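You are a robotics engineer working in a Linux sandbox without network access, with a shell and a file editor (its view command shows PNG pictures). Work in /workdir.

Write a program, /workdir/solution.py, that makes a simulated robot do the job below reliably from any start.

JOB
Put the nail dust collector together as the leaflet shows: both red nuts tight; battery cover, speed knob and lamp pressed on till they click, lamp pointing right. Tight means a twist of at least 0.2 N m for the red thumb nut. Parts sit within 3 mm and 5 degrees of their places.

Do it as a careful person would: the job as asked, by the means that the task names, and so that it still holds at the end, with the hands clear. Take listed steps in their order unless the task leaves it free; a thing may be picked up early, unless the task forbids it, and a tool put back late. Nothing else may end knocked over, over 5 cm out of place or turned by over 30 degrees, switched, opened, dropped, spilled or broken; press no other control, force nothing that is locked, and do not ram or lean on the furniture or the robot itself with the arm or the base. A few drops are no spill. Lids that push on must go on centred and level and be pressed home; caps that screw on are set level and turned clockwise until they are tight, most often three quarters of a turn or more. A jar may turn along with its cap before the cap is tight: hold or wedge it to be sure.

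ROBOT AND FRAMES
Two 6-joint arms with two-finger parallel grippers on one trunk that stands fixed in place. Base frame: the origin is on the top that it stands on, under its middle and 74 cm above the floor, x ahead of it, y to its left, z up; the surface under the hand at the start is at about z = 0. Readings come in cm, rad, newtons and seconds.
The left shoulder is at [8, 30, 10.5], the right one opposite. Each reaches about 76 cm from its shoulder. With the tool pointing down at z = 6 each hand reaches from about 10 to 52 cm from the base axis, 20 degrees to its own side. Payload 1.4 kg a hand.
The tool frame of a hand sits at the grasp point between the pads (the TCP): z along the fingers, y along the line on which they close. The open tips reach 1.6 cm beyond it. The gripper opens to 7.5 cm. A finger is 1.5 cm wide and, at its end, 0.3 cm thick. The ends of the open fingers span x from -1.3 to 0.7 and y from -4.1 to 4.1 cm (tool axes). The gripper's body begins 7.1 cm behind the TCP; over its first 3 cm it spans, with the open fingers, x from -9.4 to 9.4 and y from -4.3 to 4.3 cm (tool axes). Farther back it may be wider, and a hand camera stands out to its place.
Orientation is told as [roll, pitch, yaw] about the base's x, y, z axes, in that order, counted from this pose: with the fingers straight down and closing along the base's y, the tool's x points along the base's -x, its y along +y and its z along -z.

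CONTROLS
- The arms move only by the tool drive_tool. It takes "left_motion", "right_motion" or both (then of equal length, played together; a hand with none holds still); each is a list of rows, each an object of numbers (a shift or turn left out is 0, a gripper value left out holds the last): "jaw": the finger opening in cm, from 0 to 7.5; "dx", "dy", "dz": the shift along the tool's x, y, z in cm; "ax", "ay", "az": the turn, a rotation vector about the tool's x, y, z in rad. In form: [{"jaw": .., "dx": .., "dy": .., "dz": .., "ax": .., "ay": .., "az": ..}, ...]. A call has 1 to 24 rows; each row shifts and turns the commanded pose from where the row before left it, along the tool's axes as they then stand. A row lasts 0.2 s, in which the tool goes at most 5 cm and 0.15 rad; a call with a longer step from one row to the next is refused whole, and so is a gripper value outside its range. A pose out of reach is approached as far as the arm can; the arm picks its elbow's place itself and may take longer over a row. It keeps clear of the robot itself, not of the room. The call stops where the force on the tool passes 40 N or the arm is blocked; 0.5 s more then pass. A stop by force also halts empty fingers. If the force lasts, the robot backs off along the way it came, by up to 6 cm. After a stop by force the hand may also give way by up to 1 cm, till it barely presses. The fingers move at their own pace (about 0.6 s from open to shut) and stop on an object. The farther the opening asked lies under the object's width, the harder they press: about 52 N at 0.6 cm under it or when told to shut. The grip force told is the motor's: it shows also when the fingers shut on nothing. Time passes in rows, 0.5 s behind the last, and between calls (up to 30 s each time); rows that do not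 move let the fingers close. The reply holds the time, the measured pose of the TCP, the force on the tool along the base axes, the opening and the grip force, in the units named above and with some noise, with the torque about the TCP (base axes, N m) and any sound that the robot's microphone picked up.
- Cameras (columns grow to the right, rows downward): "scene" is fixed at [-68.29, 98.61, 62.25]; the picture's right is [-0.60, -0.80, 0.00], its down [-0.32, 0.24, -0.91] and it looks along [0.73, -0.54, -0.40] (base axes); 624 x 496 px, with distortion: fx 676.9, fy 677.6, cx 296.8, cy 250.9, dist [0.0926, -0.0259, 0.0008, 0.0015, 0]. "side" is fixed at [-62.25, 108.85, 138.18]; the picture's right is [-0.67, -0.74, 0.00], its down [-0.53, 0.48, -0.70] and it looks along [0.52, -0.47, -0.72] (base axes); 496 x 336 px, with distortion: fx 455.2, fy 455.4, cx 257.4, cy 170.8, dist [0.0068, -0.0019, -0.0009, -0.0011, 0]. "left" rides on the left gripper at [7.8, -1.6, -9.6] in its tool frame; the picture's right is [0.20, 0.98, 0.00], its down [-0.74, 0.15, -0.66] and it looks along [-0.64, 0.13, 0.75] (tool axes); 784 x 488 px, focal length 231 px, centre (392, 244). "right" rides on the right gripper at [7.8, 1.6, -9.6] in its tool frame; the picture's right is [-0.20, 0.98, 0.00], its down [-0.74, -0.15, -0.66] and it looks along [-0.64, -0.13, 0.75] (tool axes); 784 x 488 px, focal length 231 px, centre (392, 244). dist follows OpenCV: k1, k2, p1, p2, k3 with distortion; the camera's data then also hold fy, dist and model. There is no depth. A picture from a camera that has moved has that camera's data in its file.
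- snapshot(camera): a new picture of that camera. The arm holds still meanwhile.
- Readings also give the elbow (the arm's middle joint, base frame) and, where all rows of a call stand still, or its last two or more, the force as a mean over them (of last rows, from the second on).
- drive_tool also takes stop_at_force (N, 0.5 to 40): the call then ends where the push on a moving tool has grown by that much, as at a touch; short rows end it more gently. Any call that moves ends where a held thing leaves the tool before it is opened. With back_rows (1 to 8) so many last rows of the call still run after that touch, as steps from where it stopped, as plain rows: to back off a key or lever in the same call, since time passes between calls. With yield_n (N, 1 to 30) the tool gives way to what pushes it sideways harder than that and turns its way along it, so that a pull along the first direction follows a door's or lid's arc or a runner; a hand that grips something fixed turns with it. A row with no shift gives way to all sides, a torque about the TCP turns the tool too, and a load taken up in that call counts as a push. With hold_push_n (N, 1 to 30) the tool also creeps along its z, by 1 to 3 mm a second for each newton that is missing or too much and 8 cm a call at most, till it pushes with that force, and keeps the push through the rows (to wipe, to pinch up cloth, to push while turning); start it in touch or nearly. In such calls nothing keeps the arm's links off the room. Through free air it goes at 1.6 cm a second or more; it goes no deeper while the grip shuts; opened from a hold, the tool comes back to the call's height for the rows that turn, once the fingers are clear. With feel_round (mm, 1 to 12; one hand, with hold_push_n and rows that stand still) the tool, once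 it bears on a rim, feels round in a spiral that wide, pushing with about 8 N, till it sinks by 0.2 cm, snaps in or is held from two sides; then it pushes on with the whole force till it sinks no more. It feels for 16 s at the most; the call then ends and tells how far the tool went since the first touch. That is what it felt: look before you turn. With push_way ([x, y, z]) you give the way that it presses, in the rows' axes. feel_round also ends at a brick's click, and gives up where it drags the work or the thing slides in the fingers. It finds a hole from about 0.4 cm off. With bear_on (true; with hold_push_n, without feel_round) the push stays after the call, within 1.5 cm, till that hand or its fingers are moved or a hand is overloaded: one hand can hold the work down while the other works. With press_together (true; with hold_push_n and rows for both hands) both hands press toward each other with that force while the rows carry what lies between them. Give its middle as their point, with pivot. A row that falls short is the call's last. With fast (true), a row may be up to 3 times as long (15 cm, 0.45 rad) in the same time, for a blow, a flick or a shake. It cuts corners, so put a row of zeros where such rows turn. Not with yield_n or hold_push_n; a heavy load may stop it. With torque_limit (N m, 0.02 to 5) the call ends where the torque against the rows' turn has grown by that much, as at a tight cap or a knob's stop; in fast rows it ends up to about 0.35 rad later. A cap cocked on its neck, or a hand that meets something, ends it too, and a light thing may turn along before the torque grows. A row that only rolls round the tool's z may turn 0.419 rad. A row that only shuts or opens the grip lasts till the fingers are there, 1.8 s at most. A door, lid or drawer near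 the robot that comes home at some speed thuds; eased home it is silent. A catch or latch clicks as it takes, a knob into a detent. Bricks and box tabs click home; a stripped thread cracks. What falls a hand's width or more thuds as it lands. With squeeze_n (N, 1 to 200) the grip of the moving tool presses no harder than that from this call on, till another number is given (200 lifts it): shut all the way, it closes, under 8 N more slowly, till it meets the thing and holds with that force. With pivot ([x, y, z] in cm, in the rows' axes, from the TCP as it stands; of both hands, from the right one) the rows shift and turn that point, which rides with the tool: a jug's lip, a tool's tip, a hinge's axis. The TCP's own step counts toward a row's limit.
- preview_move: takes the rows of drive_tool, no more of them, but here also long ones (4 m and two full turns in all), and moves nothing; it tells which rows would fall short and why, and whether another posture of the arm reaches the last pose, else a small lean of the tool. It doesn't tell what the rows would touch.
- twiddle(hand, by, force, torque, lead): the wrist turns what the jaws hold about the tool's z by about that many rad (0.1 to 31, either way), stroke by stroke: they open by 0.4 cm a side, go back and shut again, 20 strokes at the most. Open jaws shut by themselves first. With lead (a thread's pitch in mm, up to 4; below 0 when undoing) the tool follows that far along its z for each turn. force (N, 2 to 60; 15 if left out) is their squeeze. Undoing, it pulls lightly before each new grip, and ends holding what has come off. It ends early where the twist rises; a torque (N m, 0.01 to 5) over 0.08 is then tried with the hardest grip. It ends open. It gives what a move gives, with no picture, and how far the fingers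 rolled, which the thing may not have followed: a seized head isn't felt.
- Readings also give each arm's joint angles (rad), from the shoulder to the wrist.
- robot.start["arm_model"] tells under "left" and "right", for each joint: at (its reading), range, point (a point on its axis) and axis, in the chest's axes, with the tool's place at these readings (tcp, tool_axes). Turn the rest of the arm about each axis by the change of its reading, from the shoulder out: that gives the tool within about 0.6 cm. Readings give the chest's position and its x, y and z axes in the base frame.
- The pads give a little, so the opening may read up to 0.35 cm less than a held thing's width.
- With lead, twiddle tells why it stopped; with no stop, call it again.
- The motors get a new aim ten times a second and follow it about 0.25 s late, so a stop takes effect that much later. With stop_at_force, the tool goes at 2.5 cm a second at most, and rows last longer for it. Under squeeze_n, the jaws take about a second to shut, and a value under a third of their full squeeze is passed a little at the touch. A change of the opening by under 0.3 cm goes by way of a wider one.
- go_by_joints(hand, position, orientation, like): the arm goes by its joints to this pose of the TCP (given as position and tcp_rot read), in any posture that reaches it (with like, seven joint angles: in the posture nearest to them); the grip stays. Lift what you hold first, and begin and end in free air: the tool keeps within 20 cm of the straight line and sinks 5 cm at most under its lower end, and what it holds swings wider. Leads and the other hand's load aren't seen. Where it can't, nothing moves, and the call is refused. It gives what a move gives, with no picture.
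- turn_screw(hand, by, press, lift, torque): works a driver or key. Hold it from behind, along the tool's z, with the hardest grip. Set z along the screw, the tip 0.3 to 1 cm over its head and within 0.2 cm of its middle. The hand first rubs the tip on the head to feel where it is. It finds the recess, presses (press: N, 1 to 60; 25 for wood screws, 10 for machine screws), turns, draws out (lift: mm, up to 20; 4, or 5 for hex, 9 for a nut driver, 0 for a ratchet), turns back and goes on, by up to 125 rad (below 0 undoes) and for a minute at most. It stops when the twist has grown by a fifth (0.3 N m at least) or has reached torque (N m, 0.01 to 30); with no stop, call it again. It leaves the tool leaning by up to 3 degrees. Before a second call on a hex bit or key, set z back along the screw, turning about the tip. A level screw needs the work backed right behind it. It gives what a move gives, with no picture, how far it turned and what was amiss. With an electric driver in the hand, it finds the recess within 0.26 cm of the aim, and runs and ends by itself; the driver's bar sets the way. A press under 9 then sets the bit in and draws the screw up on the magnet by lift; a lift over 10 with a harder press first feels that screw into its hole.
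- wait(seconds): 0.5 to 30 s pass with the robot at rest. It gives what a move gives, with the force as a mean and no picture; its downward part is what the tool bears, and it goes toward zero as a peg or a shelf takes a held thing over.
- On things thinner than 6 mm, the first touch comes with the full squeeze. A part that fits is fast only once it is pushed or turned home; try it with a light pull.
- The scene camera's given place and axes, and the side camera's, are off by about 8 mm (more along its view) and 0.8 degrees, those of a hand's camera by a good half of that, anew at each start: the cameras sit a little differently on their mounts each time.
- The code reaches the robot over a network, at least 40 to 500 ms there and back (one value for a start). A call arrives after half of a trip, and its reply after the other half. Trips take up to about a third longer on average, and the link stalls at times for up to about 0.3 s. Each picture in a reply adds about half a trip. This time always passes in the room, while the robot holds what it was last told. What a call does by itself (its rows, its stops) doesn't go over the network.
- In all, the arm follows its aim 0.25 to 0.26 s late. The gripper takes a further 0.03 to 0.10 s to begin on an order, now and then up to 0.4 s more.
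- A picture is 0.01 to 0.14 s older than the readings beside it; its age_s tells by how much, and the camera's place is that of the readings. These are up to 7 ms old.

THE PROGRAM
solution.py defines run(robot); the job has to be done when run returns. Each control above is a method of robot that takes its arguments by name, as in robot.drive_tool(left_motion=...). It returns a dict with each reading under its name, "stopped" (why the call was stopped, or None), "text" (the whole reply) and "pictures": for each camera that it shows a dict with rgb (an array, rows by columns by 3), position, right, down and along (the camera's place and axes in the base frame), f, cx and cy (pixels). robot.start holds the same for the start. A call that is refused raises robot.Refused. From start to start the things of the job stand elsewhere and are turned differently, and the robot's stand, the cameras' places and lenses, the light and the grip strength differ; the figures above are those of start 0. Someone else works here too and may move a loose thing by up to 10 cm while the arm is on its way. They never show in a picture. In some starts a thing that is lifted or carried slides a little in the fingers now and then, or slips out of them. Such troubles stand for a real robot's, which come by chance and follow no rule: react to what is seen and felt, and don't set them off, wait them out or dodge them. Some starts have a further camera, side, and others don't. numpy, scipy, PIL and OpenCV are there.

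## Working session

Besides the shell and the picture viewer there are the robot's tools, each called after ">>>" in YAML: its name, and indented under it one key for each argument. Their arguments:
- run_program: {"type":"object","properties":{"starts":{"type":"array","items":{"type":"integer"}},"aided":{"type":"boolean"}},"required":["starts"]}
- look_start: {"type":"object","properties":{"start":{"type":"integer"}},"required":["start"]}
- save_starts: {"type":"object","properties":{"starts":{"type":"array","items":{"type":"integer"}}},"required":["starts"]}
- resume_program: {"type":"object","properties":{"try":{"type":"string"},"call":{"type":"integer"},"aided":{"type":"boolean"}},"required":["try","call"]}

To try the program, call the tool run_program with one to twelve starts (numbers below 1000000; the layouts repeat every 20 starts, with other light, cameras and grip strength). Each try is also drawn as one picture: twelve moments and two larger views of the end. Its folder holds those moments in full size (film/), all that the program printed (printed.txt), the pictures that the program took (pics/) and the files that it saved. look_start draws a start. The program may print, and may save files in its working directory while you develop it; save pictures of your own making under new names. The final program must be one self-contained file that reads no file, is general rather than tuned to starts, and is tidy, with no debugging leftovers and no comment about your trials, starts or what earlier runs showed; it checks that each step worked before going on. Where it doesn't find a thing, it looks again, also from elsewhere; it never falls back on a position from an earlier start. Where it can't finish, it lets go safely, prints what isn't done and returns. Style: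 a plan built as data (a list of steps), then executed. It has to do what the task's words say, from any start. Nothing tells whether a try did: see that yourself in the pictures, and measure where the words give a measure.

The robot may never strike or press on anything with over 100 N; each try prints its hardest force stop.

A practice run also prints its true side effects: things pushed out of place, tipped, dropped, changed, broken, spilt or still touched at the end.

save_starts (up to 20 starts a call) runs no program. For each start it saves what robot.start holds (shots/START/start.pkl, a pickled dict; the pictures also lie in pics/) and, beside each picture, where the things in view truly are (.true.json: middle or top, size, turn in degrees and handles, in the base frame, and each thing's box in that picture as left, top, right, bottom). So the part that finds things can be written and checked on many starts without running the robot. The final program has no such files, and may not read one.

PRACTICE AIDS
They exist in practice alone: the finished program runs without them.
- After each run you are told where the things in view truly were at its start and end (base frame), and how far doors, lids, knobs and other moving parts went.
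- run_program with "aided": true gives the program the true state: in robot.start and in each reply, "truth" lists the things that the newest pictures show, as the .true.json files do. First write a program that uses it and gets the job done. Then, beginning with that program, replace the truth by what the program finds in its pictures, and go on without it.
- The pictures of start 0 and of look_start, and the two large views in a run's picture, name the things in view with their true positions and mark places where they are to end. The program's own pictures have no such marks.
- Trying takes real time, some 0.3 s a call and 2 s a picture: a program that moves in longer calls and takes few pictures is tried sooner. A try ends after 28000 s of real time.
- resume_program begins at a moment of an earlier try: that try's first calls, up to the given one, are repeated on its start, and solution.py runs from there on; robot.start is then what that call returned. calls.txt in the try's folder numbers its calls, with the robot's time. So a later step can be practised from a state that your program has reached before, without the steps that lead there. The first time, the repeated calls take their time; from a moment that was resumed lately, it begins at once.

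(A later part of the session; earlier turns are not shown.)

```bash
cd /workdir && ls && wc -l src/*.py && cat src/a_geometry.py src/b_kinematics.py src/c_shapes.py
```

```text
_all.py
dev.py
dev_rec.py
ed.py
mont.py
old
pics
runs
shots
solution.py
src
start0
t1.py
t2.py
t3.py
t4.py
t5.py
t6.py
t7.py
v
x1.py
x_survey.py
   90 src/a_geometry.py
   55 src/b_kinematics.py
  210 src/c_shapes.py
  140 src/d_arm.py
  202 src/e_vision.py
  145 src/f_scene.py
   79 src/g_finder.py
   42 src/h_parts.py
  106 src/i_planner.py
   87 src/j_driver.py
   80 src/k_job.py
 1236 total
"""Puts the nail dust collector together with two arms and their hand cameras.

The hand cameras survey the table, which also calibrates the arms. Each part is then
fetched, lined up with its place by eye, seated by feel and checked in a new picture.
Lengths are in cm and angles in rad; a pose is a 4 x 4 matrix, a twist is (shift, turn).
"""
import itertools
from dataclasses import dataclass, field

import cv2
import numpy as np
from scipy.linalg import block_diag
from scipy.sparse import csr_matrix
from scipy.sparse.csgraph import dijkstra
from scipy.spatial import ConvexHull, KDTree
from scipy.spatial.distance import cdist
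from scipy.spatial.transform import Rotation

DEG = np.pi / 180
X, Y, Z = 0, 1, 2


class Trouble(Exception):
    """Something did not work as intended."""


# ---------------------------------------------------------------- geometry

def shift(x=0.0, y=0.0, z=0.0):
    offset = np.stack(np.broadcast_arrays(x, y, z), -1)
    pose = np.tile(np.eye(4), offset.shape[:-1] + (1, 1))
    pose[..., :3, 3] = offset
    return pose


def turn(axis, angle):
    pose = np.tile(np.eye(4), np.shape(angle) + (1, 1))
    a, b = (axis + 1) % 3, (axis + 2) % 3
    pose[..., a, a] = pose[..., b, b] = np.cos(angle)
    pose[..., b, a] = np.sin(angle)
    pose[..., a, b] = -np.sin(angle)
    return pose


def inv(pose):
    return np.linalg.inv(pose)


def apply(pose, points):
    return np.asarray(points) @ np.swapaxes(pose[..., :3, :3], -1, -2) + pose[..., None, :3, 3]


def from_twist(twist):
    twist = np.asarray(twist, float)
    pose = shift(*twist.T[:3])
    pose[..., :3, :3] = Rotation.from_rotvec(twist[..., 3:]).as_matrix()
    return pose


def to_twist(pose):
    return np.concatenate([pose[..., :3, 3], Rotation.from_matrix(pose[..., :3, :3]).as_rotvec()], -1)


def adjoint(pose):
    """Carries a twist from the pose's own axes into those of its parent."""
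    axes = pose[:3, :3]
    return np.block([[axes, np.cross(pose[:3, 3], axes.T).T], [np.zeros((3, 3)), axes]])


def norm(vectors):
    return np.linalg.norm(vectors, axis=-1)


def unit(vectors):
    return vectors / (norm(vectors)[..., None] + 1e-12)


def wrap(angle, period=2 * np.pi):
    return (angle + period / 2) % period - period / 2


def spread(shifts, degrees):
    """Covariance of a twist with these standard deviations."""
    return np.diag(np.r_[np.ones(3) * shifts, np.ones(3) * degrees * DEG] ** 2)


def lattice(*axes):
    return np.stack(np.meshgrid(*axes, indexing="ij"), -1).reshape(-1, len(axes))


# ---------------------------------------------------------------- kinematics

SIDES = {"left": 1, "right": -1}
LINKS = shift(*np.array([[0, 0, 0], [2, 0, 0], [0, 0, 26.4], [-6, 0, 24.5], [0, 0, 7.4], [0, 0, 0],
                         [4.4, 0, 16.63]]).T)
AXES = (Z, Y, Y, Y, X, Z)
LOWEST = np.array([-2.58, -1.535, 0.035, -1.535, -1.535, -2.059])
HIGHEST = np.array([2.58, 2.059, 3.054, 1.535, 1.535, 2.059])
DOWN = turn(Y, np.pi)


def chain(foot, joints, links=LINKS):
    """The poses of the six joints and of the tool."""
    poses = [foot]
    for link, axis, angle in zip(links, AXES, np.moveaxis(joints, -1, 0)):
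        poses.append(poses[-1] @ link @ turn(axis, angle))
    return poses[1:] + [poses[-1] @ links[6]]


def posture(swing, reach, height, lean, roll, spin):
    """Joint angles for a wrist at this reach and height from the foot; NaN if too far."""
    upper, fore = LINKS[2, Z, 3], norm(LINKS[3, :3, 3])
    x = reach - LINKS[1, X, 3] - LINKS[4, Z, 3] * np.sin(lean)
    z = height + LINKS[4, Z, 3] * np.cos(lean)
    cosine = (x * x + z * z - upper ** 2 - fore ** 2) / (2 * upper * fore)
    bend = np.arccos(np.where(abs(cosine) < 0.98, cosine, np.nan))
    shoulder = np.arctan2(x, z) - np.arctan2(fore * np.sin(bend), upper + fore * cosine)
    elbow = bend - np.arctan2(LINKS[3, X, 3], LINKS[3, Z, 3])
    return np.stack(np.broadcast_arrays(swing, shoulder, elbow, np.pi - lean - shoulder - elbow, roll, spin), -1)


def solve(foot, tool):
    """Joint angles at which the motors read this tool pose."""
    wrist = inv(foot) @ tool @ inv(LINKS[6])
    x, y, z = np.moveaxis(wrist[..., :3, 3], -1, 0)
    swing = np.arctan2(y, x)
    m = turn(Z, -swing) @ wrist
    return posture(swing, np.hypot(x, y), z, np.arctan2(m[..., X, Z], -m[..., Z, Z]),
                   np.arcsin(np.clip(-m[..., Y, Z], -1, 1)), np.arctan2(m[..., Y, X], m[..., Y, Y]))


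def withdrawn(joints, up, back):
    """This posture with the wrist raised and drawn in; the hand leans outwards where it has to."""
    x, y, z = np.moveaxis(chain(np.eye(4), joints)[4][..., :3, 3], -1, 0)
    swing, shoulder, elbow, pitch, roll, spin = np.moveaxis(joints, -1, 0)
    moved = posture(swing, np.hypot(x, y) - back, z + up, np.pi - shoulder - elbow - pitch, roll, spin)
    moved[..., 3] = np.minimum(moved[..., 3], np.maximum(pitch, HIGHEST[3] - 0.04))
    return moved


def leeway(joints):
    """Angle left to the nearest joint limit; negative if the posture is impossible."""
    return np.nan_to_num(np.minimum(joints - LOWEST, HIGHEST - joints), nan=-9).min(-1)


# ---------------------------------------------------------------- shapes

def ring(half_x, half_y, radius, z, at=(0, 0)):
    """Outline of a level rectangle with rounded corners."""
    arc = np.linspace(0, np.pi / 2, 7) if radius else np.zeros(1)
    if radius >= max(half_x, half_y):
        arc = arc[:-1]
    return np.vstack([
        np.c_[at[0] + sx * (half_x - radius) + radius * np.cos(arc + k * np.pi / 2),
              at[1] + sy * (half_y - radius) + radius * np.sin(arc + k * np.pi / 2), np.full(len(arc), z)]
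        for k, (sx, sy) in enumerate(((1, 1), (-1, 1), (-1, -1), (1, -1)))])


def box(half_x, half_y, bottom, top, radius=0.0, at=(0, 0)):
    return np.array([ring(half_x, half_y, radius, z, at) for z in (bottom, top)])


def cushion(half_x, half_y, bottom, top, radius, bevel, at=(0, 0)):
    """A box whose upper edges are rounded off."""
    profile = [(0, bottom)] + [(bevel * (1 - np.cos(a)), top - bevel * (1 - np.sin(a)))
                               for a in np.linspace(0, np.pi / 2, 4)]
    return np.array([ring(half_x - i, half_y - i, max(radius - i, 0.05), z, at) for i, z in profile])


def lathe(*profile, at=(0, 0)):
    return np.array([ring(radius, radius, radius, z, at) for radius, z in profile])


class Shape:
    """Edges to look for, coloured spots, and convex solids that hide things and must not be hit."""

    def __init__(self, step=0.3):
        self.step = step
        self.edges = np.zeros((0, 14))
        self.solids = []
        self.radius = 0
        self.colour, self.spots = None, np.zeros((0, 3))

    points = property(lambda self: self.edges[:, 0:3])
    tangents = property(lambda self: self.edges[:, 3:6])
    sharp = property(lambda self: self.edges[:, 12] > 0)
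    weights = property(lambda self: self.edges[:, 13])

    def line(self, start, end, weight=1.0, faces=None):
        """Adds an edge between two faces, given by their normals."""
        start, way = np.array(start, float), np.subtract(end, start)
        count = max(1, int(norm(way) / self.step + 0.5))
        faces = np.array([[0, 0, 1], [0, 0, -1]] if faces is None else faces)
        rest = np.r_[unit(way), faces.ravel(), faces[0] @ faces[1] < 0.75, weight * norm(way) / count]
        points = start + np.outer((np.arange(count) + 0.5) / count, way)
        if weight:
            self.edges = np.vstack([self.edges, np.c_[points, np.tile(rest, (count, 1))]])
        return self

    def loop(self, points, weight=1.0):
        for start, end in zip(points, np.roll(points, -1, 0)):
            self.line(start, end, weight)
        return self

    def solid(self, points):
        points = np.reshape(points, (-1, 3))
        planes = ConvexHull(points).equations
        planes = planes[np.unique(planes.round(3), axis=0, return_index=True)[1]]
        middle = (points.max(0) + points.min(0)) / 2
        self.solids.append((planes, middle, norm(points - middle).max()))
        self.radius = max(self.radius, norm(points).max())
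        return self

    def body(self, rings, weight=1.0, foot=0.5, solid=True):
        """Adds a stack of rings with all its edges; the lowest ring counts `foot` times as much."""
        beside = np.roll(rings, -1, 1)
        up = unit(np.cross(rings[0], beside[0]).sum(0)) * np.ones_like(rings[0])
        faces = np.array([-up, *unit(np.cross(beside[1:] - rings[:-1], rings[1:] - beside[:-1])), up])
        for k, m in np.ndindex(rings.shape[:2]):
            self.line(rings[k, m], beside[k, m], weight * (1 if k else foot), faces[[k, k + 1], m])
            if k:
                self.line(rings[k - 1, m], rings[k, m], weight, faces[k, [m - 1, m]])
        return self.solid(rings) if solid else self

    def paint(self, colour, xs, ys, z):
        self.colour, self.spots = colour, np.vstack([self.spots, lattice(xs, ys, [z])])
        return self

    def hides(self, eye, points, margin=-0.03):
        hidden = np.zeros(len(points), bool)
        rays = eye - points
        for planes, middle, radius in self.solids:
            near = np.flatnonzero(ray_gap(eye, points, middle[None])[:, 0] < radius + margin)
            outside = points[near] @ planes[:, :3].T + planes[:, 3] - margin
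            rate = rays[near] @ planes[:, :3].T + 1e-12
            entry = np.where(rate < 0, -outside / rate, 0).max(1, initial=0)
            hidden[near] |= entry < np.where(rate > 0, -outside / rate, 1).min(1, initial=1)
        return hidden

    def distance(self, points, limit):
        """A lower bound on each point's distance from the shape, up to the limit."""
        gaps = np.full(len(points), float(limit))
        close = np.flatnonzero(norm(points) < self.radius + limit)
        for planes, middle, radius in self.solids:
            near = close[norm(points[close] - middle) < radius + gaps[close]]
            gaps[near] = np.minimum(gaps[near], (points[near] @ planes[:, :3].T + planes[:, 3]).max(1))
        return gaps

    def facing(self, eye):
        """Indices of the creases and outlines that show from this place."""
        first, second = (((eye - self.points) * self.edges[:, i:i + 3]).sum(1) > 0 for i in (6, 9))
        index = np.flatnonzero(np.where(self.sharp, first | second, first ^ second))
        return index[~self.hides(eye, self.points[index])]


def ray_gap(eye, points, centres):
    """How closely each line of sight passes each centre."""
    rays, offsets = points - eye, centres - eye
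    along = unit(rays) @ offsets.T
    reached = np.clip(along, 0, norm(rays)[:, None])
    return np.sqrt(np.maximum((offsets ** 2).sum(1) - 2 * along * reached + reached ** 2, 0))


DECK = 8.6
WELL = (0, -2.48)
STUDS = ((-5.93, -2.48), (5.93, -2.48))
BAY = (-13.65, -2.48)
SHAFT = (13.65, -5.44)
REST_PINS = ((-6.92, 7.1), (6.92, 7.1))
LAMP_PIN = (-13.65, 5.55)
BRUSH_HOLE = (13.65, 4.95)
FLOOR, BOSS_TOP, STUD_TOP, LEDGE, REBATE = 0.88, 3.07, 4.55, 5.35, 8.28


def housing_shape():
    shape = Shape(0.5).body(box(16.6, 10.05, 0, DECK, 1.74), foot=0.1, solid=False)
    shape.loop(ring(10.72, 6.76, 0, DECK, WELL)).loop(ring(10.24, 6.35, 0, REBATE, WELL), 0.5)
    shape.loop(ring(1.88, 3.54, 0, DECK, BAY)).loop(ring(1.26, 1.26, 1.26, DECK, BRUSH_HOLE))
    for side in (-1, 1):
        shape.solid(box(3.17, 10.03, 0, REBATE, 1.7, (side * 13.42, 0)))
        shape.solid(box(2.93, 10.03, 0, DECK, 1.7, (side * 13.66, 0)))
        shape.solid(box(10.24, 0.29, 0, LEDGE, at=(0, WELL[1] + side * 6.06)))
    shape.solid(box(14, 2.87, 0, DECK, at=(0, 7.16))).solid(box(14, 0.39, 0, DECK, at=(0, -9.64)))
    shape.solid(box(14, 3.07, 0, REBATE, at=(0, 6.95))).solid(box(14, 0.59, 0, REBATE, at=(0, -9.43)))
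    pins = [(at, 0.39, DECK, DECK + 0.82) for at in REST_PINS] + [(at, 0.29, DECK, DECK + 1) for at in (SHAFT, LAMP_PIN)]
    pins += [(at, 0.7, FLOOR, BOSS_TOP) for at in STUDS] + [(at, 0.27, BOSS_TOP, STUD_TOP) for at in STUDS]
    for at, radius, bottom, top in pins:
        shape.body(lathe((radius, bottom), (radius, top), at=at), 0.3, foot=0)
    return shape.paint("white", (-13, 13), (-8, 2, 8), DECK).paint("white", (-4, 4), (7,), DECK)


def leaflet_shape():
    board = apply(shift(0, -9.4, 0.3) @ turn(X, 62 * DEG), box(21, 14.85, -0.2, 0, at=(0, 14.85)))
    shape = Shape(1.0).loop(board[1]).solid([*board[1], (-21, 9.7, 0), (21, 9.7, 0)])
    return shape.paint("paper", (-18, 0, 18), (-8.5,), 2.0)


def fan_shape():
    shape = Shape().body(box(4.39, 4.39, 0, 2.45, 0.62)).loop(ring(4.13, 4.13, 4.13, 2.45), 0.3)
    shape.body(lathe((1.79, 2.45), (1.79, 3.95)), foot=0)
    for side in (-1, 1):
        shape.body(box(1.52, 1.19, 2.06, 2.45, at=(side * 5.53, 0)))
        shape.loop(ring(0.36, 0.36, 0.36, 2.45, (side * 5.93, 0)), 0.5)
    return shape.paint("black", (-3.6, 3.6), (-3.6, 3.6), 2.45).paint("black", (-5, 5), (0,), 2.45)


def filter_shape():
    shape = Shape(0.4).body(box(10.18, 6.2, 0, 1.2), foot=1).body(box(2.4, 0.54, 1.2, 2.5), foot=0)
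    for side in (-1, 1):
        shape.loop(ring(9.63, 2.52, 0, 1.2, (0, side * 3.13)))
    return shape.paint("teal", (-9.9, -5, 5, 9.9), (-5.9, 0, 5.9), 1.2)


def grille_shape():
    shape = Shape(0.4).body(box(10.68, 6.71, 0, 0.28, 0.4)).body(box(1.98, 0.41, 0.28, 1.77), foot=0.2)
    return shape.paint("copper", (-10.2, -5, 5, 10.2), (-6.3, 0, 6.3), 0.28)


def battery_shape():
    return Shape().body(cushion(1.8, 3.48, 0, 2.3, 0.3, 0.2)).paint("blue", (-1.2, 1.2), (-2.8, 0, 2.8), 2.3)


def cover_shape():
    return Shape().body(box(2.22, 3.86, 0, 1.68, 0.32)).paint("pink", (-1.5, 1.5), (-3, 0, 3), 1.68)


def knob_shape():
    return Shape().body(lathe((1.3, 0), (1.3, 1.38), (1.11, 1.72))).paint("pink", (-0.5, 0.5), (-0.5, 0.5), 1.2)


def nut_shape():
    shape = Shape().body(lathe((1.26, 0.5), (1.26, 1.6)), foot=1).body(lathe((0.8, 0), (0.8, 0.6)), 0.5)
    return shape.loop(ring(0.32, 0.32, 0.32, 1.6), 0.5).paint("red", (-0.5, 0.5), (-0.5, 0.5), 1.2)


def rest_shape():
    shape = Shape(0.4).body(box(10.9, 2.23, 0, 1.15, 1.0), foot=0.7)
    shape.body(cushion(11.0, 2.36, 1.15, 3.4, 1.2, 0.8), foot=0)
    return shape.paint("mauve", (-9, -3, 3, 9), (-0.8, 0.8), 2.45)


def brush_shape():
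    shape = Shape().body(lathe((1.18, 0), (1.18, 3.42)))
    shape.body(lathe((1.18, 3.42), (1.57, 4.6), (1.81, 5.3), (1.77, 6), (1.21, 6.55), (0.2, 6.8)), foot=0)
    return shape.paint("purple", (-0.7, 0.7), (-0.7, 0.7), 5.6)


def lamp_shape():
    shape = Shape().body(lathe((1.72, 0), (1.72, 0.42), (1.11, 2.09)), foot=0.8)
    shape.body(lathe((1.11, 2.0), (1.11, 2.9)), foot=0).body(lathe((0.28, 2.9), (0.28, 8)), 0.4, foot=0)
    shape.body(cushion(1.74, 0.92, 9.0, 9.8, 0.35, 0.25, (3.36, 0)), foot=1)
    shape.solid([[x, y, z] for x, z in ((-0.28, 8), (0.28, 8), (0.3, 9.3), (1.6, 9.7), (1.6, 9.1)) for y in (-0.28, 0.28)])
    return shape.paint("white", (-0.7, 0.7), (-0.7, 0.7), 1.2).paint("white", (2.4, 3.3, 4.2), (0,), 9.5)
```

```bash
cd /workdir && cat src/d_arm.py src/e_vision.py src/f_scene.py
```

```text
# ---------------------------------------------------------------- the arms

TIP = 1.6
MAX_JAW = 7.5
STICKING = 0.35 * DEG
FINGER_TIP = [[0.46, 0, 1.6], [0.46, 0.26, 1.6], [-0.8, 0, 1.6], [-0.8, 0.26, 1.6]]
FINGER_WAIST = [[0.48, 0, -1.13], [0.48, 0.74, -1.13], [-2.8, 0, -1.13], [-2.8, 0.4, -1.13]]
FINGER_ROOT = [[0.5, 0, -4.8], [0.5, 2.3, -4.8], [-5.6, 0, -4.8], [-5.6, 1.8, -4.8]]
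FINGER = (Shape().solid(FINGER_TIP + FINGER_WAIST).solid(FINGER_WAIST + FINGER_ROOT)
          .solid(box(3.7, 1.25, -6.9, -4.8, at=(-3.15, 1.25))))
PALM = Shape().solid(box(3.9, 4.9, -10, -6.3, at=(-3.3, 0)))
# Balls (x, y, z, radius) that cover the links, by their place in the chain.
LINK_BALLS = {
    0: [(0, 0, -7, 4.2), (2, 0, 0, 4.8)],
    1: [(0, 0, z, 4.0) for z in (6, 11, 16, 21)] + [(0, 0, 26.4, 5.5)],
    2: [(-4, 0, 3, 4.8)] + [(-6, 0, z, 3.8) for z in (8, 12, 16, 20)] + [(-6, 0, 24.5, 4.4)],
    3: [(0, 0, 7.4, 4.2), (-6, 0, 7.4, 4.4)],
    5: [(0, 0, 4.5, 3.4)],
    6: [(-3, y, -6, 4.8) for y in (-3.5, 3.5)] + [(-1, y, -1, 2.6) for y in (-3.8, 3.8)] + [(8, 0, -10.3, 3), (4, 0, -10.5, 1.5)],
}
MAST = Shape().solid(lathe((5.5, 0), (5, 6))).solid([ring(3.5, 3.5, 3.5, 6), ring(3.5, 3.5, 3.5, 60, (-15, 0))])
# Errors of such an arm, typical and their deviation: the joints' zeros, their sag per N m and
# their play (degrees); then the twists of the foot, of five links and of the tool (cm, degrees).
ERROR_UNITS = np.ravel([[DEG] * 6] * 3 + [[1, 1, 1, DEG, DEG, DEG]] * 7)
TYPICAL_ERRORS = ERROR_UNITS * np.ravel(
    [[0, 0.4, -0.1, 0, 0, 0], [0, 0.01, 0.05, 0.43, 0.96, 0], [-0.11, -0.03, -0.01, -0.01, -0.02, 0],
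     [0.25, 0, -0.4, 0, -0.9, 0]] + [[0] * 6] * 5 + [[0.07, 0, -0.2, 0, 0, 0]])
ERROR_DEVIATIONS = ERROR_UNITS * np.ravel(
    [[0.4, 0.5, 0.6, 2.3, 1.6, 3], [0, 0.03, 0.03, 0.06, 0.08, 0], [0.03] * 6, [1, 0.45, 0.25, 0.25, 0.3, 0]]
    + [[0.12, 0.04, 0.12, 0.1, 0.1, 0.1]] * 5 + [[0.1, 0.05, 0.1, 0.17, 0.15, 0.4]])


def finger_outline(side, gap):
    """The edges of both fingers as a hand's own camera sees them."""
    blade = [(0.48, 2.28, -4.81), (0.48, 0.74, -1.13), (0.46, 0.26, 1.6), (0.43, 0, 1.6), (-0.79, 0, 1.57),
             (-4.09, 0, -2.83)]
    strokes = [(-side, [(-1.01, 2.48, -6.11), (0.53, 2.5, -6.09)] + blade), (-side, [(0.53, 2.5, -6.09), (0.51, 0, -6.22)]),
               (side, [(0.3, 2.47, -6.18)] + blade), (side, [(0.56, -3.5, -6.32), (0.57, -1.4, -6.32)])]
    shape = Shape(0.22)
    for sign, stroke in strokes:
        for start, end in itertools.pairwise((np.array(stroke) + [0, gap / 2, 0]) * [1, sign, 1]):
            shape.line(start, end)
    return shape


def hand_probes(side, gap):
    """Balls (x, y, z, radius) in the tool's axes that stand for a hand when room is checked."""
    levels = np.array([FINGER_TIP, FINGER_WAIST, FINGER_ROOT])
    finger = np.vstack([*np.linspace(levels[0], levels[1], 4)[:-1], *np.linspace(levels[1], levels[2], 4)]) + [0, gap / 2, 0]
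    points = np.vstack([finger, finger * [1, -1, 1], lattice(np.linspace(-7.2, 0.6, 5), np.linspace(-6, 6, 9), [-6.3])])
    return np.vstack([np.c_[points, np.zeros(len(points))], (8.4, -1.7 * side, -10.3, 2.6), (4, 0, -10.5, 1.5)])


def weight_torques(joints):
    """Torque of the arm's own weight on each joint, in N m."""
    poses = chain(np.eye(4), joints)
    at, along = [pose[..., :3, 3] for pose in poses], poses[6][..., :3, Z]
    masses = ((1, 1.4, (at[1] + at[2]) / 2), (2, 1.0, (at[2] + at[3]) / 2), (3, 0.47, (at[3] + at[4]) / 2),
              (4, 0.4, at[4] + 3 * along), (5, 0.6, at[4] + 8 * along))
    return np.stack([sum((np.cross(centre - at[j], [0, 0, -0.098 * kg]) * poses[j][..., :3, axis]).sum(-1)
                         for link, kg, centre in masses if link >= j) for j, axis in enumerate(AXES)], -1)


def camera_pose(picture):
    pose = shift(*picture["position"])
    pose[:3, :3] = Rotation.from_matrix(np.transpose([picture[key] for key in ("right", "down", "along")])).as_matrix()
    return pose


class Arm:
    """Readings, commanded posture and calibration of one arm."""

    def __init__(self, hand, start):
        self.hand = hand
        self.foot = shift(6, 30 * SIDES[hand], 10.5)
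        self.errors = TYPICAL_ERRORS
        self.play = np.zeros(6)
        self.joints = self.aim = self.passed = solve(self.foot, self.read_pose(start))
        self.told_mount = self.mount = inv(self.read_pose(start)) @ camera_pose(start["pictures"][hand])
        self.nudge, self.nudged_at = np.zeros(6), self.joints
        self.note(start)

    def read_pose(self, reply):
        roll, pitch, yaw = reply[self.hand + "_tcp_rot"]
        return shift(*reply[self.hand + "_position"]) @ turn(Z, yaw) @ turn(Y, pitch) @ turn(X, roll) @ DOWN

    def note(self, reply):
        self.joints = solve(self.foot, self.read_pose(reply))
        self.gap = reply[self.hand + "_finger_gap"]
        self.force = np.array(reply[self.hand + "_force"])
        self.torque = np.array(reply[self.hand + "_ft_torque"])
        self.pass_through(self.joints)

    def pass_through(self, joints):
        """Keeps track of the side of its play on which each joint lies."""
        self.play = np.clip(self.play + (joints - self.passed) / (0.13 * DEG), -1, 1)
        self.passed = joints

    def motor_pose(self, joints):
        return chain(self.foot, joints)[-1]

    def model(self, joints, play, errors=None):
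        """Where the tool truly is when the motors read these angles."""
        zero, sag, slack, *twists = np.split(self.errors if errors is None else errors, 10, -1)
        links = [link @ from_twist(twist) for link, twist in zip(LINKS, twists)]
        return chain(self.foot, joints + zero + sag * weight_torques(joints) + slack * play, links)[-1]

    def tool_at(self, joints):
        """The model, corrected near the posture of the last picture by what that picture showed."""
        nearness = np.exp(-(norm(joints - self.nudged_at) / 0.5) ** 2)
        return self.model(joints, self.play) @ from_twist(self.nudge * nearness[..., None])

    @property
    def pose(self):
        return self.tool_at(self.joints)

    def joints_for(self, tool):
        """Motor angles that truly put the tool at this pose; NaN where it is out of reach."""
        joints = solve(self.foot, tool)
        for _ in range(3):
            known = np.where(np.isnan(joints), self.joints, joints)
            joints = solve(self.foot, tool @ inv(self.tool_at(known)) @ self.motor_pose(known))
        return joints

    def rough_joints_for(self, tool):
        """The same within a degree, quickly."""
        zero, _, _, foot, *_, tip = np.split(self.errors, 10)
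        return solve(self.foot @ from_twist(foot), tool @ inv(from_twist(tip))) - zero

    def balls(self, joints, links):
        """Centres and radii of the balls that cover these links."""
        poses = chain(self.foot @ from_twist(self.errors[18:24]), joints + self.errors[:6])
        return (np.concatenate([apply(poses[k], np.array(LINK_BALLS[k])[:, :3]) for k in links], -2),
                np.array([ball[3] for k in links for ball in LINK_BALLS[k]]))

    def hand_solids(self):
        """(shape, pose in the tool's axes) of the palm and the fingers."""
        return [(PALM, np.eye(4))] + [(FINGER, np.diag([1, s, 1, 1]) @ shift(y=self.gap / 2)) for s in (1, -1)]


# ---------------------------------------------------------------- pictures

# A colour is (lightness over the table's, red over green, blue over green) as logarithms: middle, leeway.
COLOURS = {
    "white": ((0.8, 0.02, -0.02), (0.5, 0.12, 0.16)),
    "paper": ((0.4, 0.04, -0.08), (0.9, 0.2, 0.3)),
    "black": ((-0.8, 0, 0), (0.6, 0.15, 0.2)),
    "teal": ((0.3, -0.46, -0.03), (0.8, 0.22, 0.18)),
    "copper": ((0.5, 0.2, -0.1), (1.0, 0.14, 0.18)),
    "blue": ((-0.1, -0.46, 0.6), (0.8, 0.3, 0.3)),
    "mauve": ((0.15, 0.06, 0.08), (0.5, 0.1, 0.14)),
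    "red": ((-0.2, 1.02, -0.1), (0.9, 0.35, 0.25)),
    "pink": ((0.4, 0.38, 0.1), (0.7, 0.15, 0.15)),
    "purple": ((0, 0.36, 0.5), (0.7, 0.18, 0.2)),
}


def likeness(colour, rgb, table_tone):
    red, green, blue = np.moveaxis(np.log(rgb + np.float32(5)), -1, 0)
    values = ((red + green + blue) / 3 - table_tone, red - green, blue - green)
    return np.exp(-0.5 * sum(((value - middle) / leeway) ** 2 for value, middle, leeway in zip(values, *COLOURS[colour])))


def sample(image, pixels):
    return cv2.remap(image, pixels.astype(np.float32), None, cv2.INTER_LINEAR)


def edge_field(image, blur, faint):
    """Edge direction (as a doubled angle) at each pixel, fading out where the contrast is faint."""
    image = cv2.GaussianBlur(image, (0, 0), blur)
    gx, gy = cv2.Sobel(image, -1, 1, 0, scale=blur / 8), cv2.Sobel(image, -1, 0, 1, scale=blur / 8)
    xx, yy, xy = (cv2.transform(a * b, np.ones((1, 3))) for a, b in ((gx, gx), (gy, gy), (gx, gy)))
    return np.dstack([xx - yy, 2 * xy]) / (xx + yy + faint ** 2)[..., None]


@dataclass
class Sighting:
    """What one picture says about the twist between a shape's expected and its true pose."""
    twist: np.ndarray
    info: np.ndarray
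    pull: np.ndarray
    match: float
    tint: float
    length: float


class View:
    """One picture of a hand camera, with the state of the arms when it was taken."""

    def __init__(self, arm, picture, arms):
        self.arm, self.rgb, self.focal = arm, picture["rgb"], picture["f"]
        self.centre = np.array([picture["cx"], picture["cy"]]) - 0.5
        self.size = np.array(self.rgb.shape[1::-1])
        self.joints = arm.joints
        self.play, self.nudge = arm.play, np.zeros(6)
        self.own_hand = arm.hand_solids()
        self.balls = [np.concatenate(part) for part in
                      zip(*(each.balls(each.joints, [k for k in LINK_BALLS if k < 6 or each is not arm]) for each in arms))]
        table = apply(inv(self.camera), lattice(np.arange(5, 68, 3.0), np.arange(-60, 61, 3.0), [0]))
        table = sample(self.rgb, self.project(table)[None])[0][~self.hides(table)]
        self.table_tone = float(np.log(np.median(table if len(table) > 20 else self.rgb) + 5))

    @property
    def tool(self):
        return self.arm.model(self.joints, self.play) @ from_twist(self.nudge)

    @property
    def camera(self):
        return self.tool @ self.arm.mount

    def tones(self):
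        """The picture on a scale on which equal contrasts give equal steps."""
        return cv2.LUT(self.rgb, np.log(np.arange(256, dtype=np.float32) + 60))

    def project(self, points):
        return points[..., :2] / np.maximum(points[..., 2:], 0.01) * self.focal + self.centre

    def rays(self, pixels):
        return unit(np.c_[(pixels - self.centre) / self.focal, np.ones(len(pixels))])

    def hides(self, points, bodies=()):
        """Which points (in the camera's axes) lie outside the picture, or behind the robot or the bodies."""
        tool = self.tool
        camera = tool @ self.arm.mount
        hidden = (abs(self.project(points) - self.centre) > self.size / 2 - 5).any(1)
        centres, radii = self.balls
        hidden |= (ray_gap(np.zeros(3), points, apply(inv(camera), centres)) < radii).any(1)
        for shape, pose in [(s, tool @ p) for s, p in self.own_hand] + list(bodies):
            into = inv(pose) @ camera
            hidden |= shape.hides(into[:3, 3], apply(into, points), 0.1)
        return hidden

    def trace(self, shape, index, pose):
        """Pixels, unit normals and weights of edge samples, and how a twist moves them along the normals."""
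        points, tangents = apply(pose, shape.points[index]), shape.tangents[index] @ pose[:3, :3].T
        depth = points[:, 2:]
        along = (tangents[:, :2] * depth - points[:, :2] * tangents[:, 2:]) * self.focal / depth ** 2
        normals = unit(along)[:, ::-1] * [-1, 1]
        slope = np.c_[normals, -(normals * points[:, :2]).sum(1) / depth[:, 0]] * self.focal / depth @ pose[:3, :3]
        return (self.project(points), normals, shape.weights[index] * norm(along),
                np.c_[slope, np.cross(shape.points[index], slope)])

    def sight(self, shape, pose, doubt, hides):
        """Fits the shape's edges near this pose, whose twist has the covariance `doubt`."""
        def showing(at):
            index = shape.facing(inv(at)[:3, 3])
            return index[~hides(apply(at, shape.points[index]))]

        index = showing(pose)
        if len(index) < 12:
            return None
        tones = self.tones()
        twist = self.hunt(tones, shape, index, pose, doubt)
        index = showing(pose @ from_twist(twist))
        if len(index) < 12:
            return None
        tones = cv2.GaussianBlur(tones, (0, 0), 0.7)
        for reach in (5, 4, 3, 2.5, 2.5, 2.5):
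            pixels, normals, lengths, slopes = self.trace(shape, index, pose @ from_twist(twist))
            offsets, strengths = nearest_edges(tones, pixels, normals, reach)
            weights = 0.4 * lengths * strengths / (1 + (3 * offsets / reach) ** 2) ** 2
            info = slopes.T @ (slopes * weights[:, None])
            pull = slopes.T @ (weights * offsets) + info @ twist
            twist = np.linalg.solve(info + inv(2 * doubt), pull)
        match = np.average(strengths * (abs(offsets) < 1), weights=lengths)
        return Sighting(twist, info, pull, match, self.tint(shape, pose @ from_twist(twist), hides), lengths.sum())

    def tint(self, shape, pose, hides):
        """How well the colour at the shape's spots fits; 0.5 if none of them shows."""
        spots = apply(pose, shape.spots)
        showing = ~hides(spots)
        if not showing.any():
            return 0.5
        return likeness(shape.colour, sample(self.rgb, self.project(spots[None, showing])), self.table_tone).mean()

    def hunt(self, tones, shape, index, pose, doubt):
        """The twist, among many drawn from the doubt, under which most edges run as expected."""
        random = np.random.default_rng(0)
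        index = random.permutation(index)[:160]
        pixels, normals, lengths, slopes = self.trace(shape, index, pose)
        blur = np.sqrt(np.average(((slopes @ doubt) * slopes).sum(1), weights=lengths))
        low = np.clip(pixels.min(0) - 6 * blur - 10, 0, self.size - 20).astype(int)
        high = np.clip(pixels.max(0) + 6 * blur + 10, low + 20, self.size).astype(int)
        tones = tones[low[1]:high[1], low[0]:high[0]]
        doubled = np.c_[normals[:, 0] ** 2 - normals[:, 1] ** 2, 2 * normals.prod(1)].astype(np.float32)
        root = np.linalg.cholesky(doubt)
        best, width = np.zeros((1, 6)), 1.6
        while blur * width > 0.9:
            draws = np.vstack([best, best[random.integers(len(best), size=700)] + width * random.normal(size=(700, 6))])
            points = apply((pose @ from_twist(draws @ root.T)).astype(np.float32), shape.points[index].astype(np.float32))
            found = sample(edge_field(tones, np.clip(blur * width / 4, 0.9, 3.5), 0.015), self.project(points) - low)
            agreement = np.maximum(np.einsum("dpk,pk->dp", found, doubled), 0) ** 2
            score = agreement @ lengths / lengths.sum() - 0.002 * (draws ** 2).sum(1)
            best, width = draws[np.argsort(-score)[:15]], width / 2.2
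        return root @ best[0]


def nearest_edges(tones, pixels, normals, reach):
    """Offset along each normal to the likeliest edge within reach, and how sure that edge is."""
    steps = np.arange(-reach - 1, reach + 1.01, 0.5)
    across = pixels[:, None] + steps[:, None] * normals[:, None]
    along = normals[:, None, ::-1] * [1, -1]
    lanes = [sample(tones, across + k * along) for k in (-1.3, 0, 1.3)]
    profile = sum(lanes) / 3
    lengthwise = norm(lanes[2] - lanes[0])[:, 1:-1] / 2.6
    contrast = np.maximum(norm(profile[:, 2:] - profile[:, :-2]), 1e-6) / 0.035
    parallel = (contrast * 0.035 > 2 * lengthwise)[:, 1:-1]
    before, here, after = contrast[:, :-2], contrast[:, 1:-1], contrast[:, 2:]
    offsets = steps[2:-2] + np.clip(0.25 * (before - after) / np.minimum(before - 2 * here + after, -1e-6), -0.5, 0.5)
    peaks = np.where((here > before) & (here >= after) & parallel, here, 0)
    best = np.arange(len(pixels)), (peaks / (peaks + 2) * np.exp(-(steps[2:-2] / reach) ** 2)).argmax(1)
    return offsets[best], peaks[best] ** 2 / (peaks[best] ** 2 + 1)


def calibrate_mount(views):
    """Finds how a camera sits on its hand from where the fingers show in its pictures."""
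    arm = views[0].arm
    outline, to_tool = finger_outline(SIDES[arm.hand], arm.gap), adjoint(arm.told_mount)
    doubt = to_tool @ spread(0.35, 0.22) @ to_tool.T
    sightings = [view.sight(outline, inv(arm.told_mount), doubt, lambda points: points[:, Z] < 0) for view in views]
    best = sorted(sightings, key=lambda sighting: sighting.match)[len(views) // 3:]
    twist = np.linalg.solve(sum(s.info for s in best) / 3 + inv(doubt), sum(s.pull for s in best) / 3)
    arm.mount = inv(from_twist(twist)) @ arm.told_mount


def shared_features(views):
    """For pairs of pictures: their numbers and the rays to the features that show in both."""
    sift, matcher, found = cv2.SIFT_create(600, contrastThreshold=0.015), cv2.BFMatcher(), []
    for view in views:
        points, descriptors = sift.detectAndCompute(cv2.cvtColor(view.rgb, cv2.COLOR_RGB2GRAY), None)
        rays = view.rays(np.reshape([point.pt for point in points], (-1, 2)))
        free = ~view.hides(100 * rays)
        found.append((rays[free], descriptors[free] if free.any() else []))
    for (i, (rays_i, marks_i)), (j, (rays_j, marks_j)) in itertools.combinations(enumerate(found), 2):
        if min(len(marks_i), len(marks_j)) < 12:
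            continue
        pairs = np.array([(a.queryIdx, a.trainIdx) for a, b in matcher.knnMatch(marks_i, marks_j, 2)
                          if a.distance < 0.7 * b.distance])
        if len(pairs) >= 12:
            yield i, j, rays_i[pairs[:, 0]], rays_j[pairs[:, 1]]


# ---------------------------------------------------------------- what is known of the scene

NUDGE = spread(0.08, 0.2)


class Thing:
    """A rigid thing; its pose is kept relative to what carries it (the table, an arm or the housing)."""

    def __init__(self, name, shape, period=2 * np.pi):
        self.name, self.shape, self.period = name, shape, period
        self.carrier = self.local = None

    @property
    def pose(self):
        return self.local if self.carrier is None else self.carrier.pose @ self.local


class Scene:
    """Joint estimate (a Kalman filter) of the arms' errors and the poses of all things."""

    def __init__(self, arms, things):
        self.arms, self.things = arms, things
        doubts = [np.diag(ERROR_DEVIATIONS ** 2)] * len(arms) + [np.eye(6)] * len(things)
        ends = np.cumsum([len(doubt) for doubt in doubts])
        self.slots = {owner: slice(end - len(doubt), end) for owner, doubt, end in zip(arms + things, doubts, ends)}
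        self.doubt = block_diag(*doubts)
        for arm in arms:
            self.anchor(arm)

    def anchor(self, arm):
        """Uses that the readings place the fingers within millimetres in the middle of the arm's range."""
        read = arm.foot @ shift(33.7, 0, 1.5) @ DOWN
        joints, info = solve(arm.foot, read), inv(spread(0.35, 90))
        change, self.doubt, _ = self.weigh(self.tool_slopes(arm, joints, 0), 0, info,
                                           info @ to_twist(inv(arm.model(joints, 0)) @ read))
        self.correct(change)

    def known(self, but=()):
        return [thing for thing in self.things if thing.local is not None and thing not in but]

    def put(self, thing, pose, doubt, carrier=None):
        """Starts the estimate of a thing afresh at this pose in the base frame."""
        thing.carrier, thing.local = carrier, pose if carrier is None else inv(carrier.pose) @ pose
        slot = self.slots[thing]
        self.doubt[slot] = self.doubt[:, slot] = 0
        self.unsettle(thing, doubt)

    def unsettle(self, owner, doubt):
        self.doubt[self.slots[owner], self.slots[owner]] += doubt

    def tool_slopes(self, arm, joints, play):
        """How the tool's twist in this posture depends on the estimate."""
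        slopes = np.zeros((6, len(self.doubt)))
        varied = arm.model(joints, play, arm.errors + 1e-6 * np.eye(len(arm.errors)))
        slopes[:, self.slots[arm]] = to_twist(inv(arm.model(joints, play)) @ varied).T / 1e-6
        return slopes

    def expect(self, view, thing):
        """A thing's pose before the camera, and how its twist depends on the estimate and on the view's nudge."""
        slopes = np.zeros((6, len(self.doubt)))
        slopes[:, self.slots[thing]] = np.eye(6)
        if thing.carrier is view.arm:
            return inv(view.arm.mount) @ thing.local, slopes, np.zeros((6, 6))
        if isinstance(thing.carrier, Thing):
            slopes[:, self.slots[thing.carrier]] = adjoint(inv(thing.local))
        from_tool = inv(view.tool) @ thing.pose
        by_nudge = -adjoint(inv(from_tool))
        return inv(view.arm.mount) @ from_tool, slopes + by_nudge @ self.tool_slopes(view.arm, view.joints, view.play), by_nudge

    def correct(self, change):
        for arm in self.arms:
            arm.errors = arm.errors + change[self.slots[arm]]
        for thing in self.known():
            thing.local = thing.local @ from_twist(change[self.slots[thing]])

    def weigh(self, slopes, noise, info, pull):
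        """Kalman step: the change of the estimate, its new doubt, and the weighted surprise."""
        shared = self.doubt @ slopes.T
        damping = inv(np.eye(len(info)) + info @ (slopes @ shared + noise))
        doubt = self.doubt - shared @ damping @ info @ shared.T
        return shared @ damping @ pull, (doubt + doubt.T) / 2, damping @ pull

    def calibrate(self, views):
        """Tunes the arms' errors till the rays to features that two pictures share meet."""
        pairs = list(shared_features(views))
        noise, total = block_diag(*[NUDGE] * len(views)), np.zeros(len(self.doubt))
        for tolerance in np.geomspace(0.08, 0.003, 12):
            cameras = [view.camera for view in views]
            to_base = [adjoint(view.tool) for view in views]
            info, pull = np.zeros_like(noise), np.zeros(len(noise))
            for i, j, first, second in pairs:
                a, b = first @ cameras[i][:3, :3].T, second @ cameras[j][:3, :3].T
                start, end = cameras[i][:3, 3], cameras[j][:3, 3]
                normal = np.cross(a, b)
                by_a, by_b = np.cross(a, np.cross(b, end - start)), np.cross(b, np.cross(end - start, a))
                scale = np.sqrt(norm(by_a) ** 2 + norm(by_b) ** 2 + 1)
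                miss = normal @ (end - start) / scale
                rows = np.c_[np.c_[-normal, by_a - np.cross(start, normal)] @ to_base[i],
                             np.c_[normal, by_b + np.cross(end, normal)] @ to_base[j]] / scale[:, None]
                weights = min(1, 30 / len(a)) / tolerance ** 2 / (1 + (miss / tolerance) ** 2) ** 2
                index = np.r_[6 * i:6 * i + 6, 6 * j:6 * j + 6]
                info[np.ix_(index, index)] += rows.T @ (rows * weights[:, None])
                pull[index] -= rows.T @ (weights * miss)
            slopes = np.vstack([self.tool_slopes(view.arm, view.joints, view.play) for view in views])
            pull += info @ (slopes @ total + np.concatenate([view.nudge for view in views]))
            change, doubt, surprise = self.weigh(slopes, noise, info, pull)
            self.correct(change - total)
            total = change
            for view, nudge in zip(views, (noise @ surprise).reshape(-1, 6)):
                view.nudge = nudge
        self.doubt = doubt

    def sight(self, view, thing):
        pose, slopes, by_nudge = self.expect(view, thing)
        bodies = [(other.shape, other.pose) for other in self.known([thing])]
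        return view.sight(thing.shape, pose, slopes @ self.doubt @ slopes.T + by_nudge @ NUDGE @ by_nudge.T,
                          lambda points: view.hides(points, bodies))

    def rate(self, thing, views):
        """How well a thing's edges and colour fit in the pictures that show it best."""
        bodies = [(other.shape, other.pose) for other in self.known([thing])]

        def showing(view):
            points = apply(inv(view.camera) @ thing.pose, thing.shape.points[::len(thing.shape.points) // 25])
            return np.mean(~view.hides(points, bodies)) ** 2 / norm(points).mean()

        sightings = [self.sight(view, thing) for view in sorted(views, key=showing)[-4:]]
        return np.mean([s.match * s.tint for s in sightings if s] or 0)

    def observe(self, view, things, least=0.5):
        """Updates the estimate from a picture; returns the sightings of the things that were recognised."""
        view.nudge = np.zeros(6)
        sightings = {thing: self.sight(view, thing) for thing in things}
        self.last = sightings
        seen = {thing: s for thing, s in sightings.items() if s and s.match > least}
        if seen:
            _, slopes, by_nudge = (np.vstack(part) for part in zip(*(self.expect(view, thing) for thing in seen)))
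            noise = by_nudge @ NUDGE @ by_nudge.T + block_diag(*[spread(0.02, 0.1)] * len(seen))
            change, self.doubt, surprise = self.weigh(slopes, noise, block_diag(*[s.info for s in seen.values()]),
                                                      np.concatenate([s.pull for s in seen.values()]))
            self.correct(change)
            view.nudge = NUDGE @ by_nudge.T @ surprise
        return seen
```

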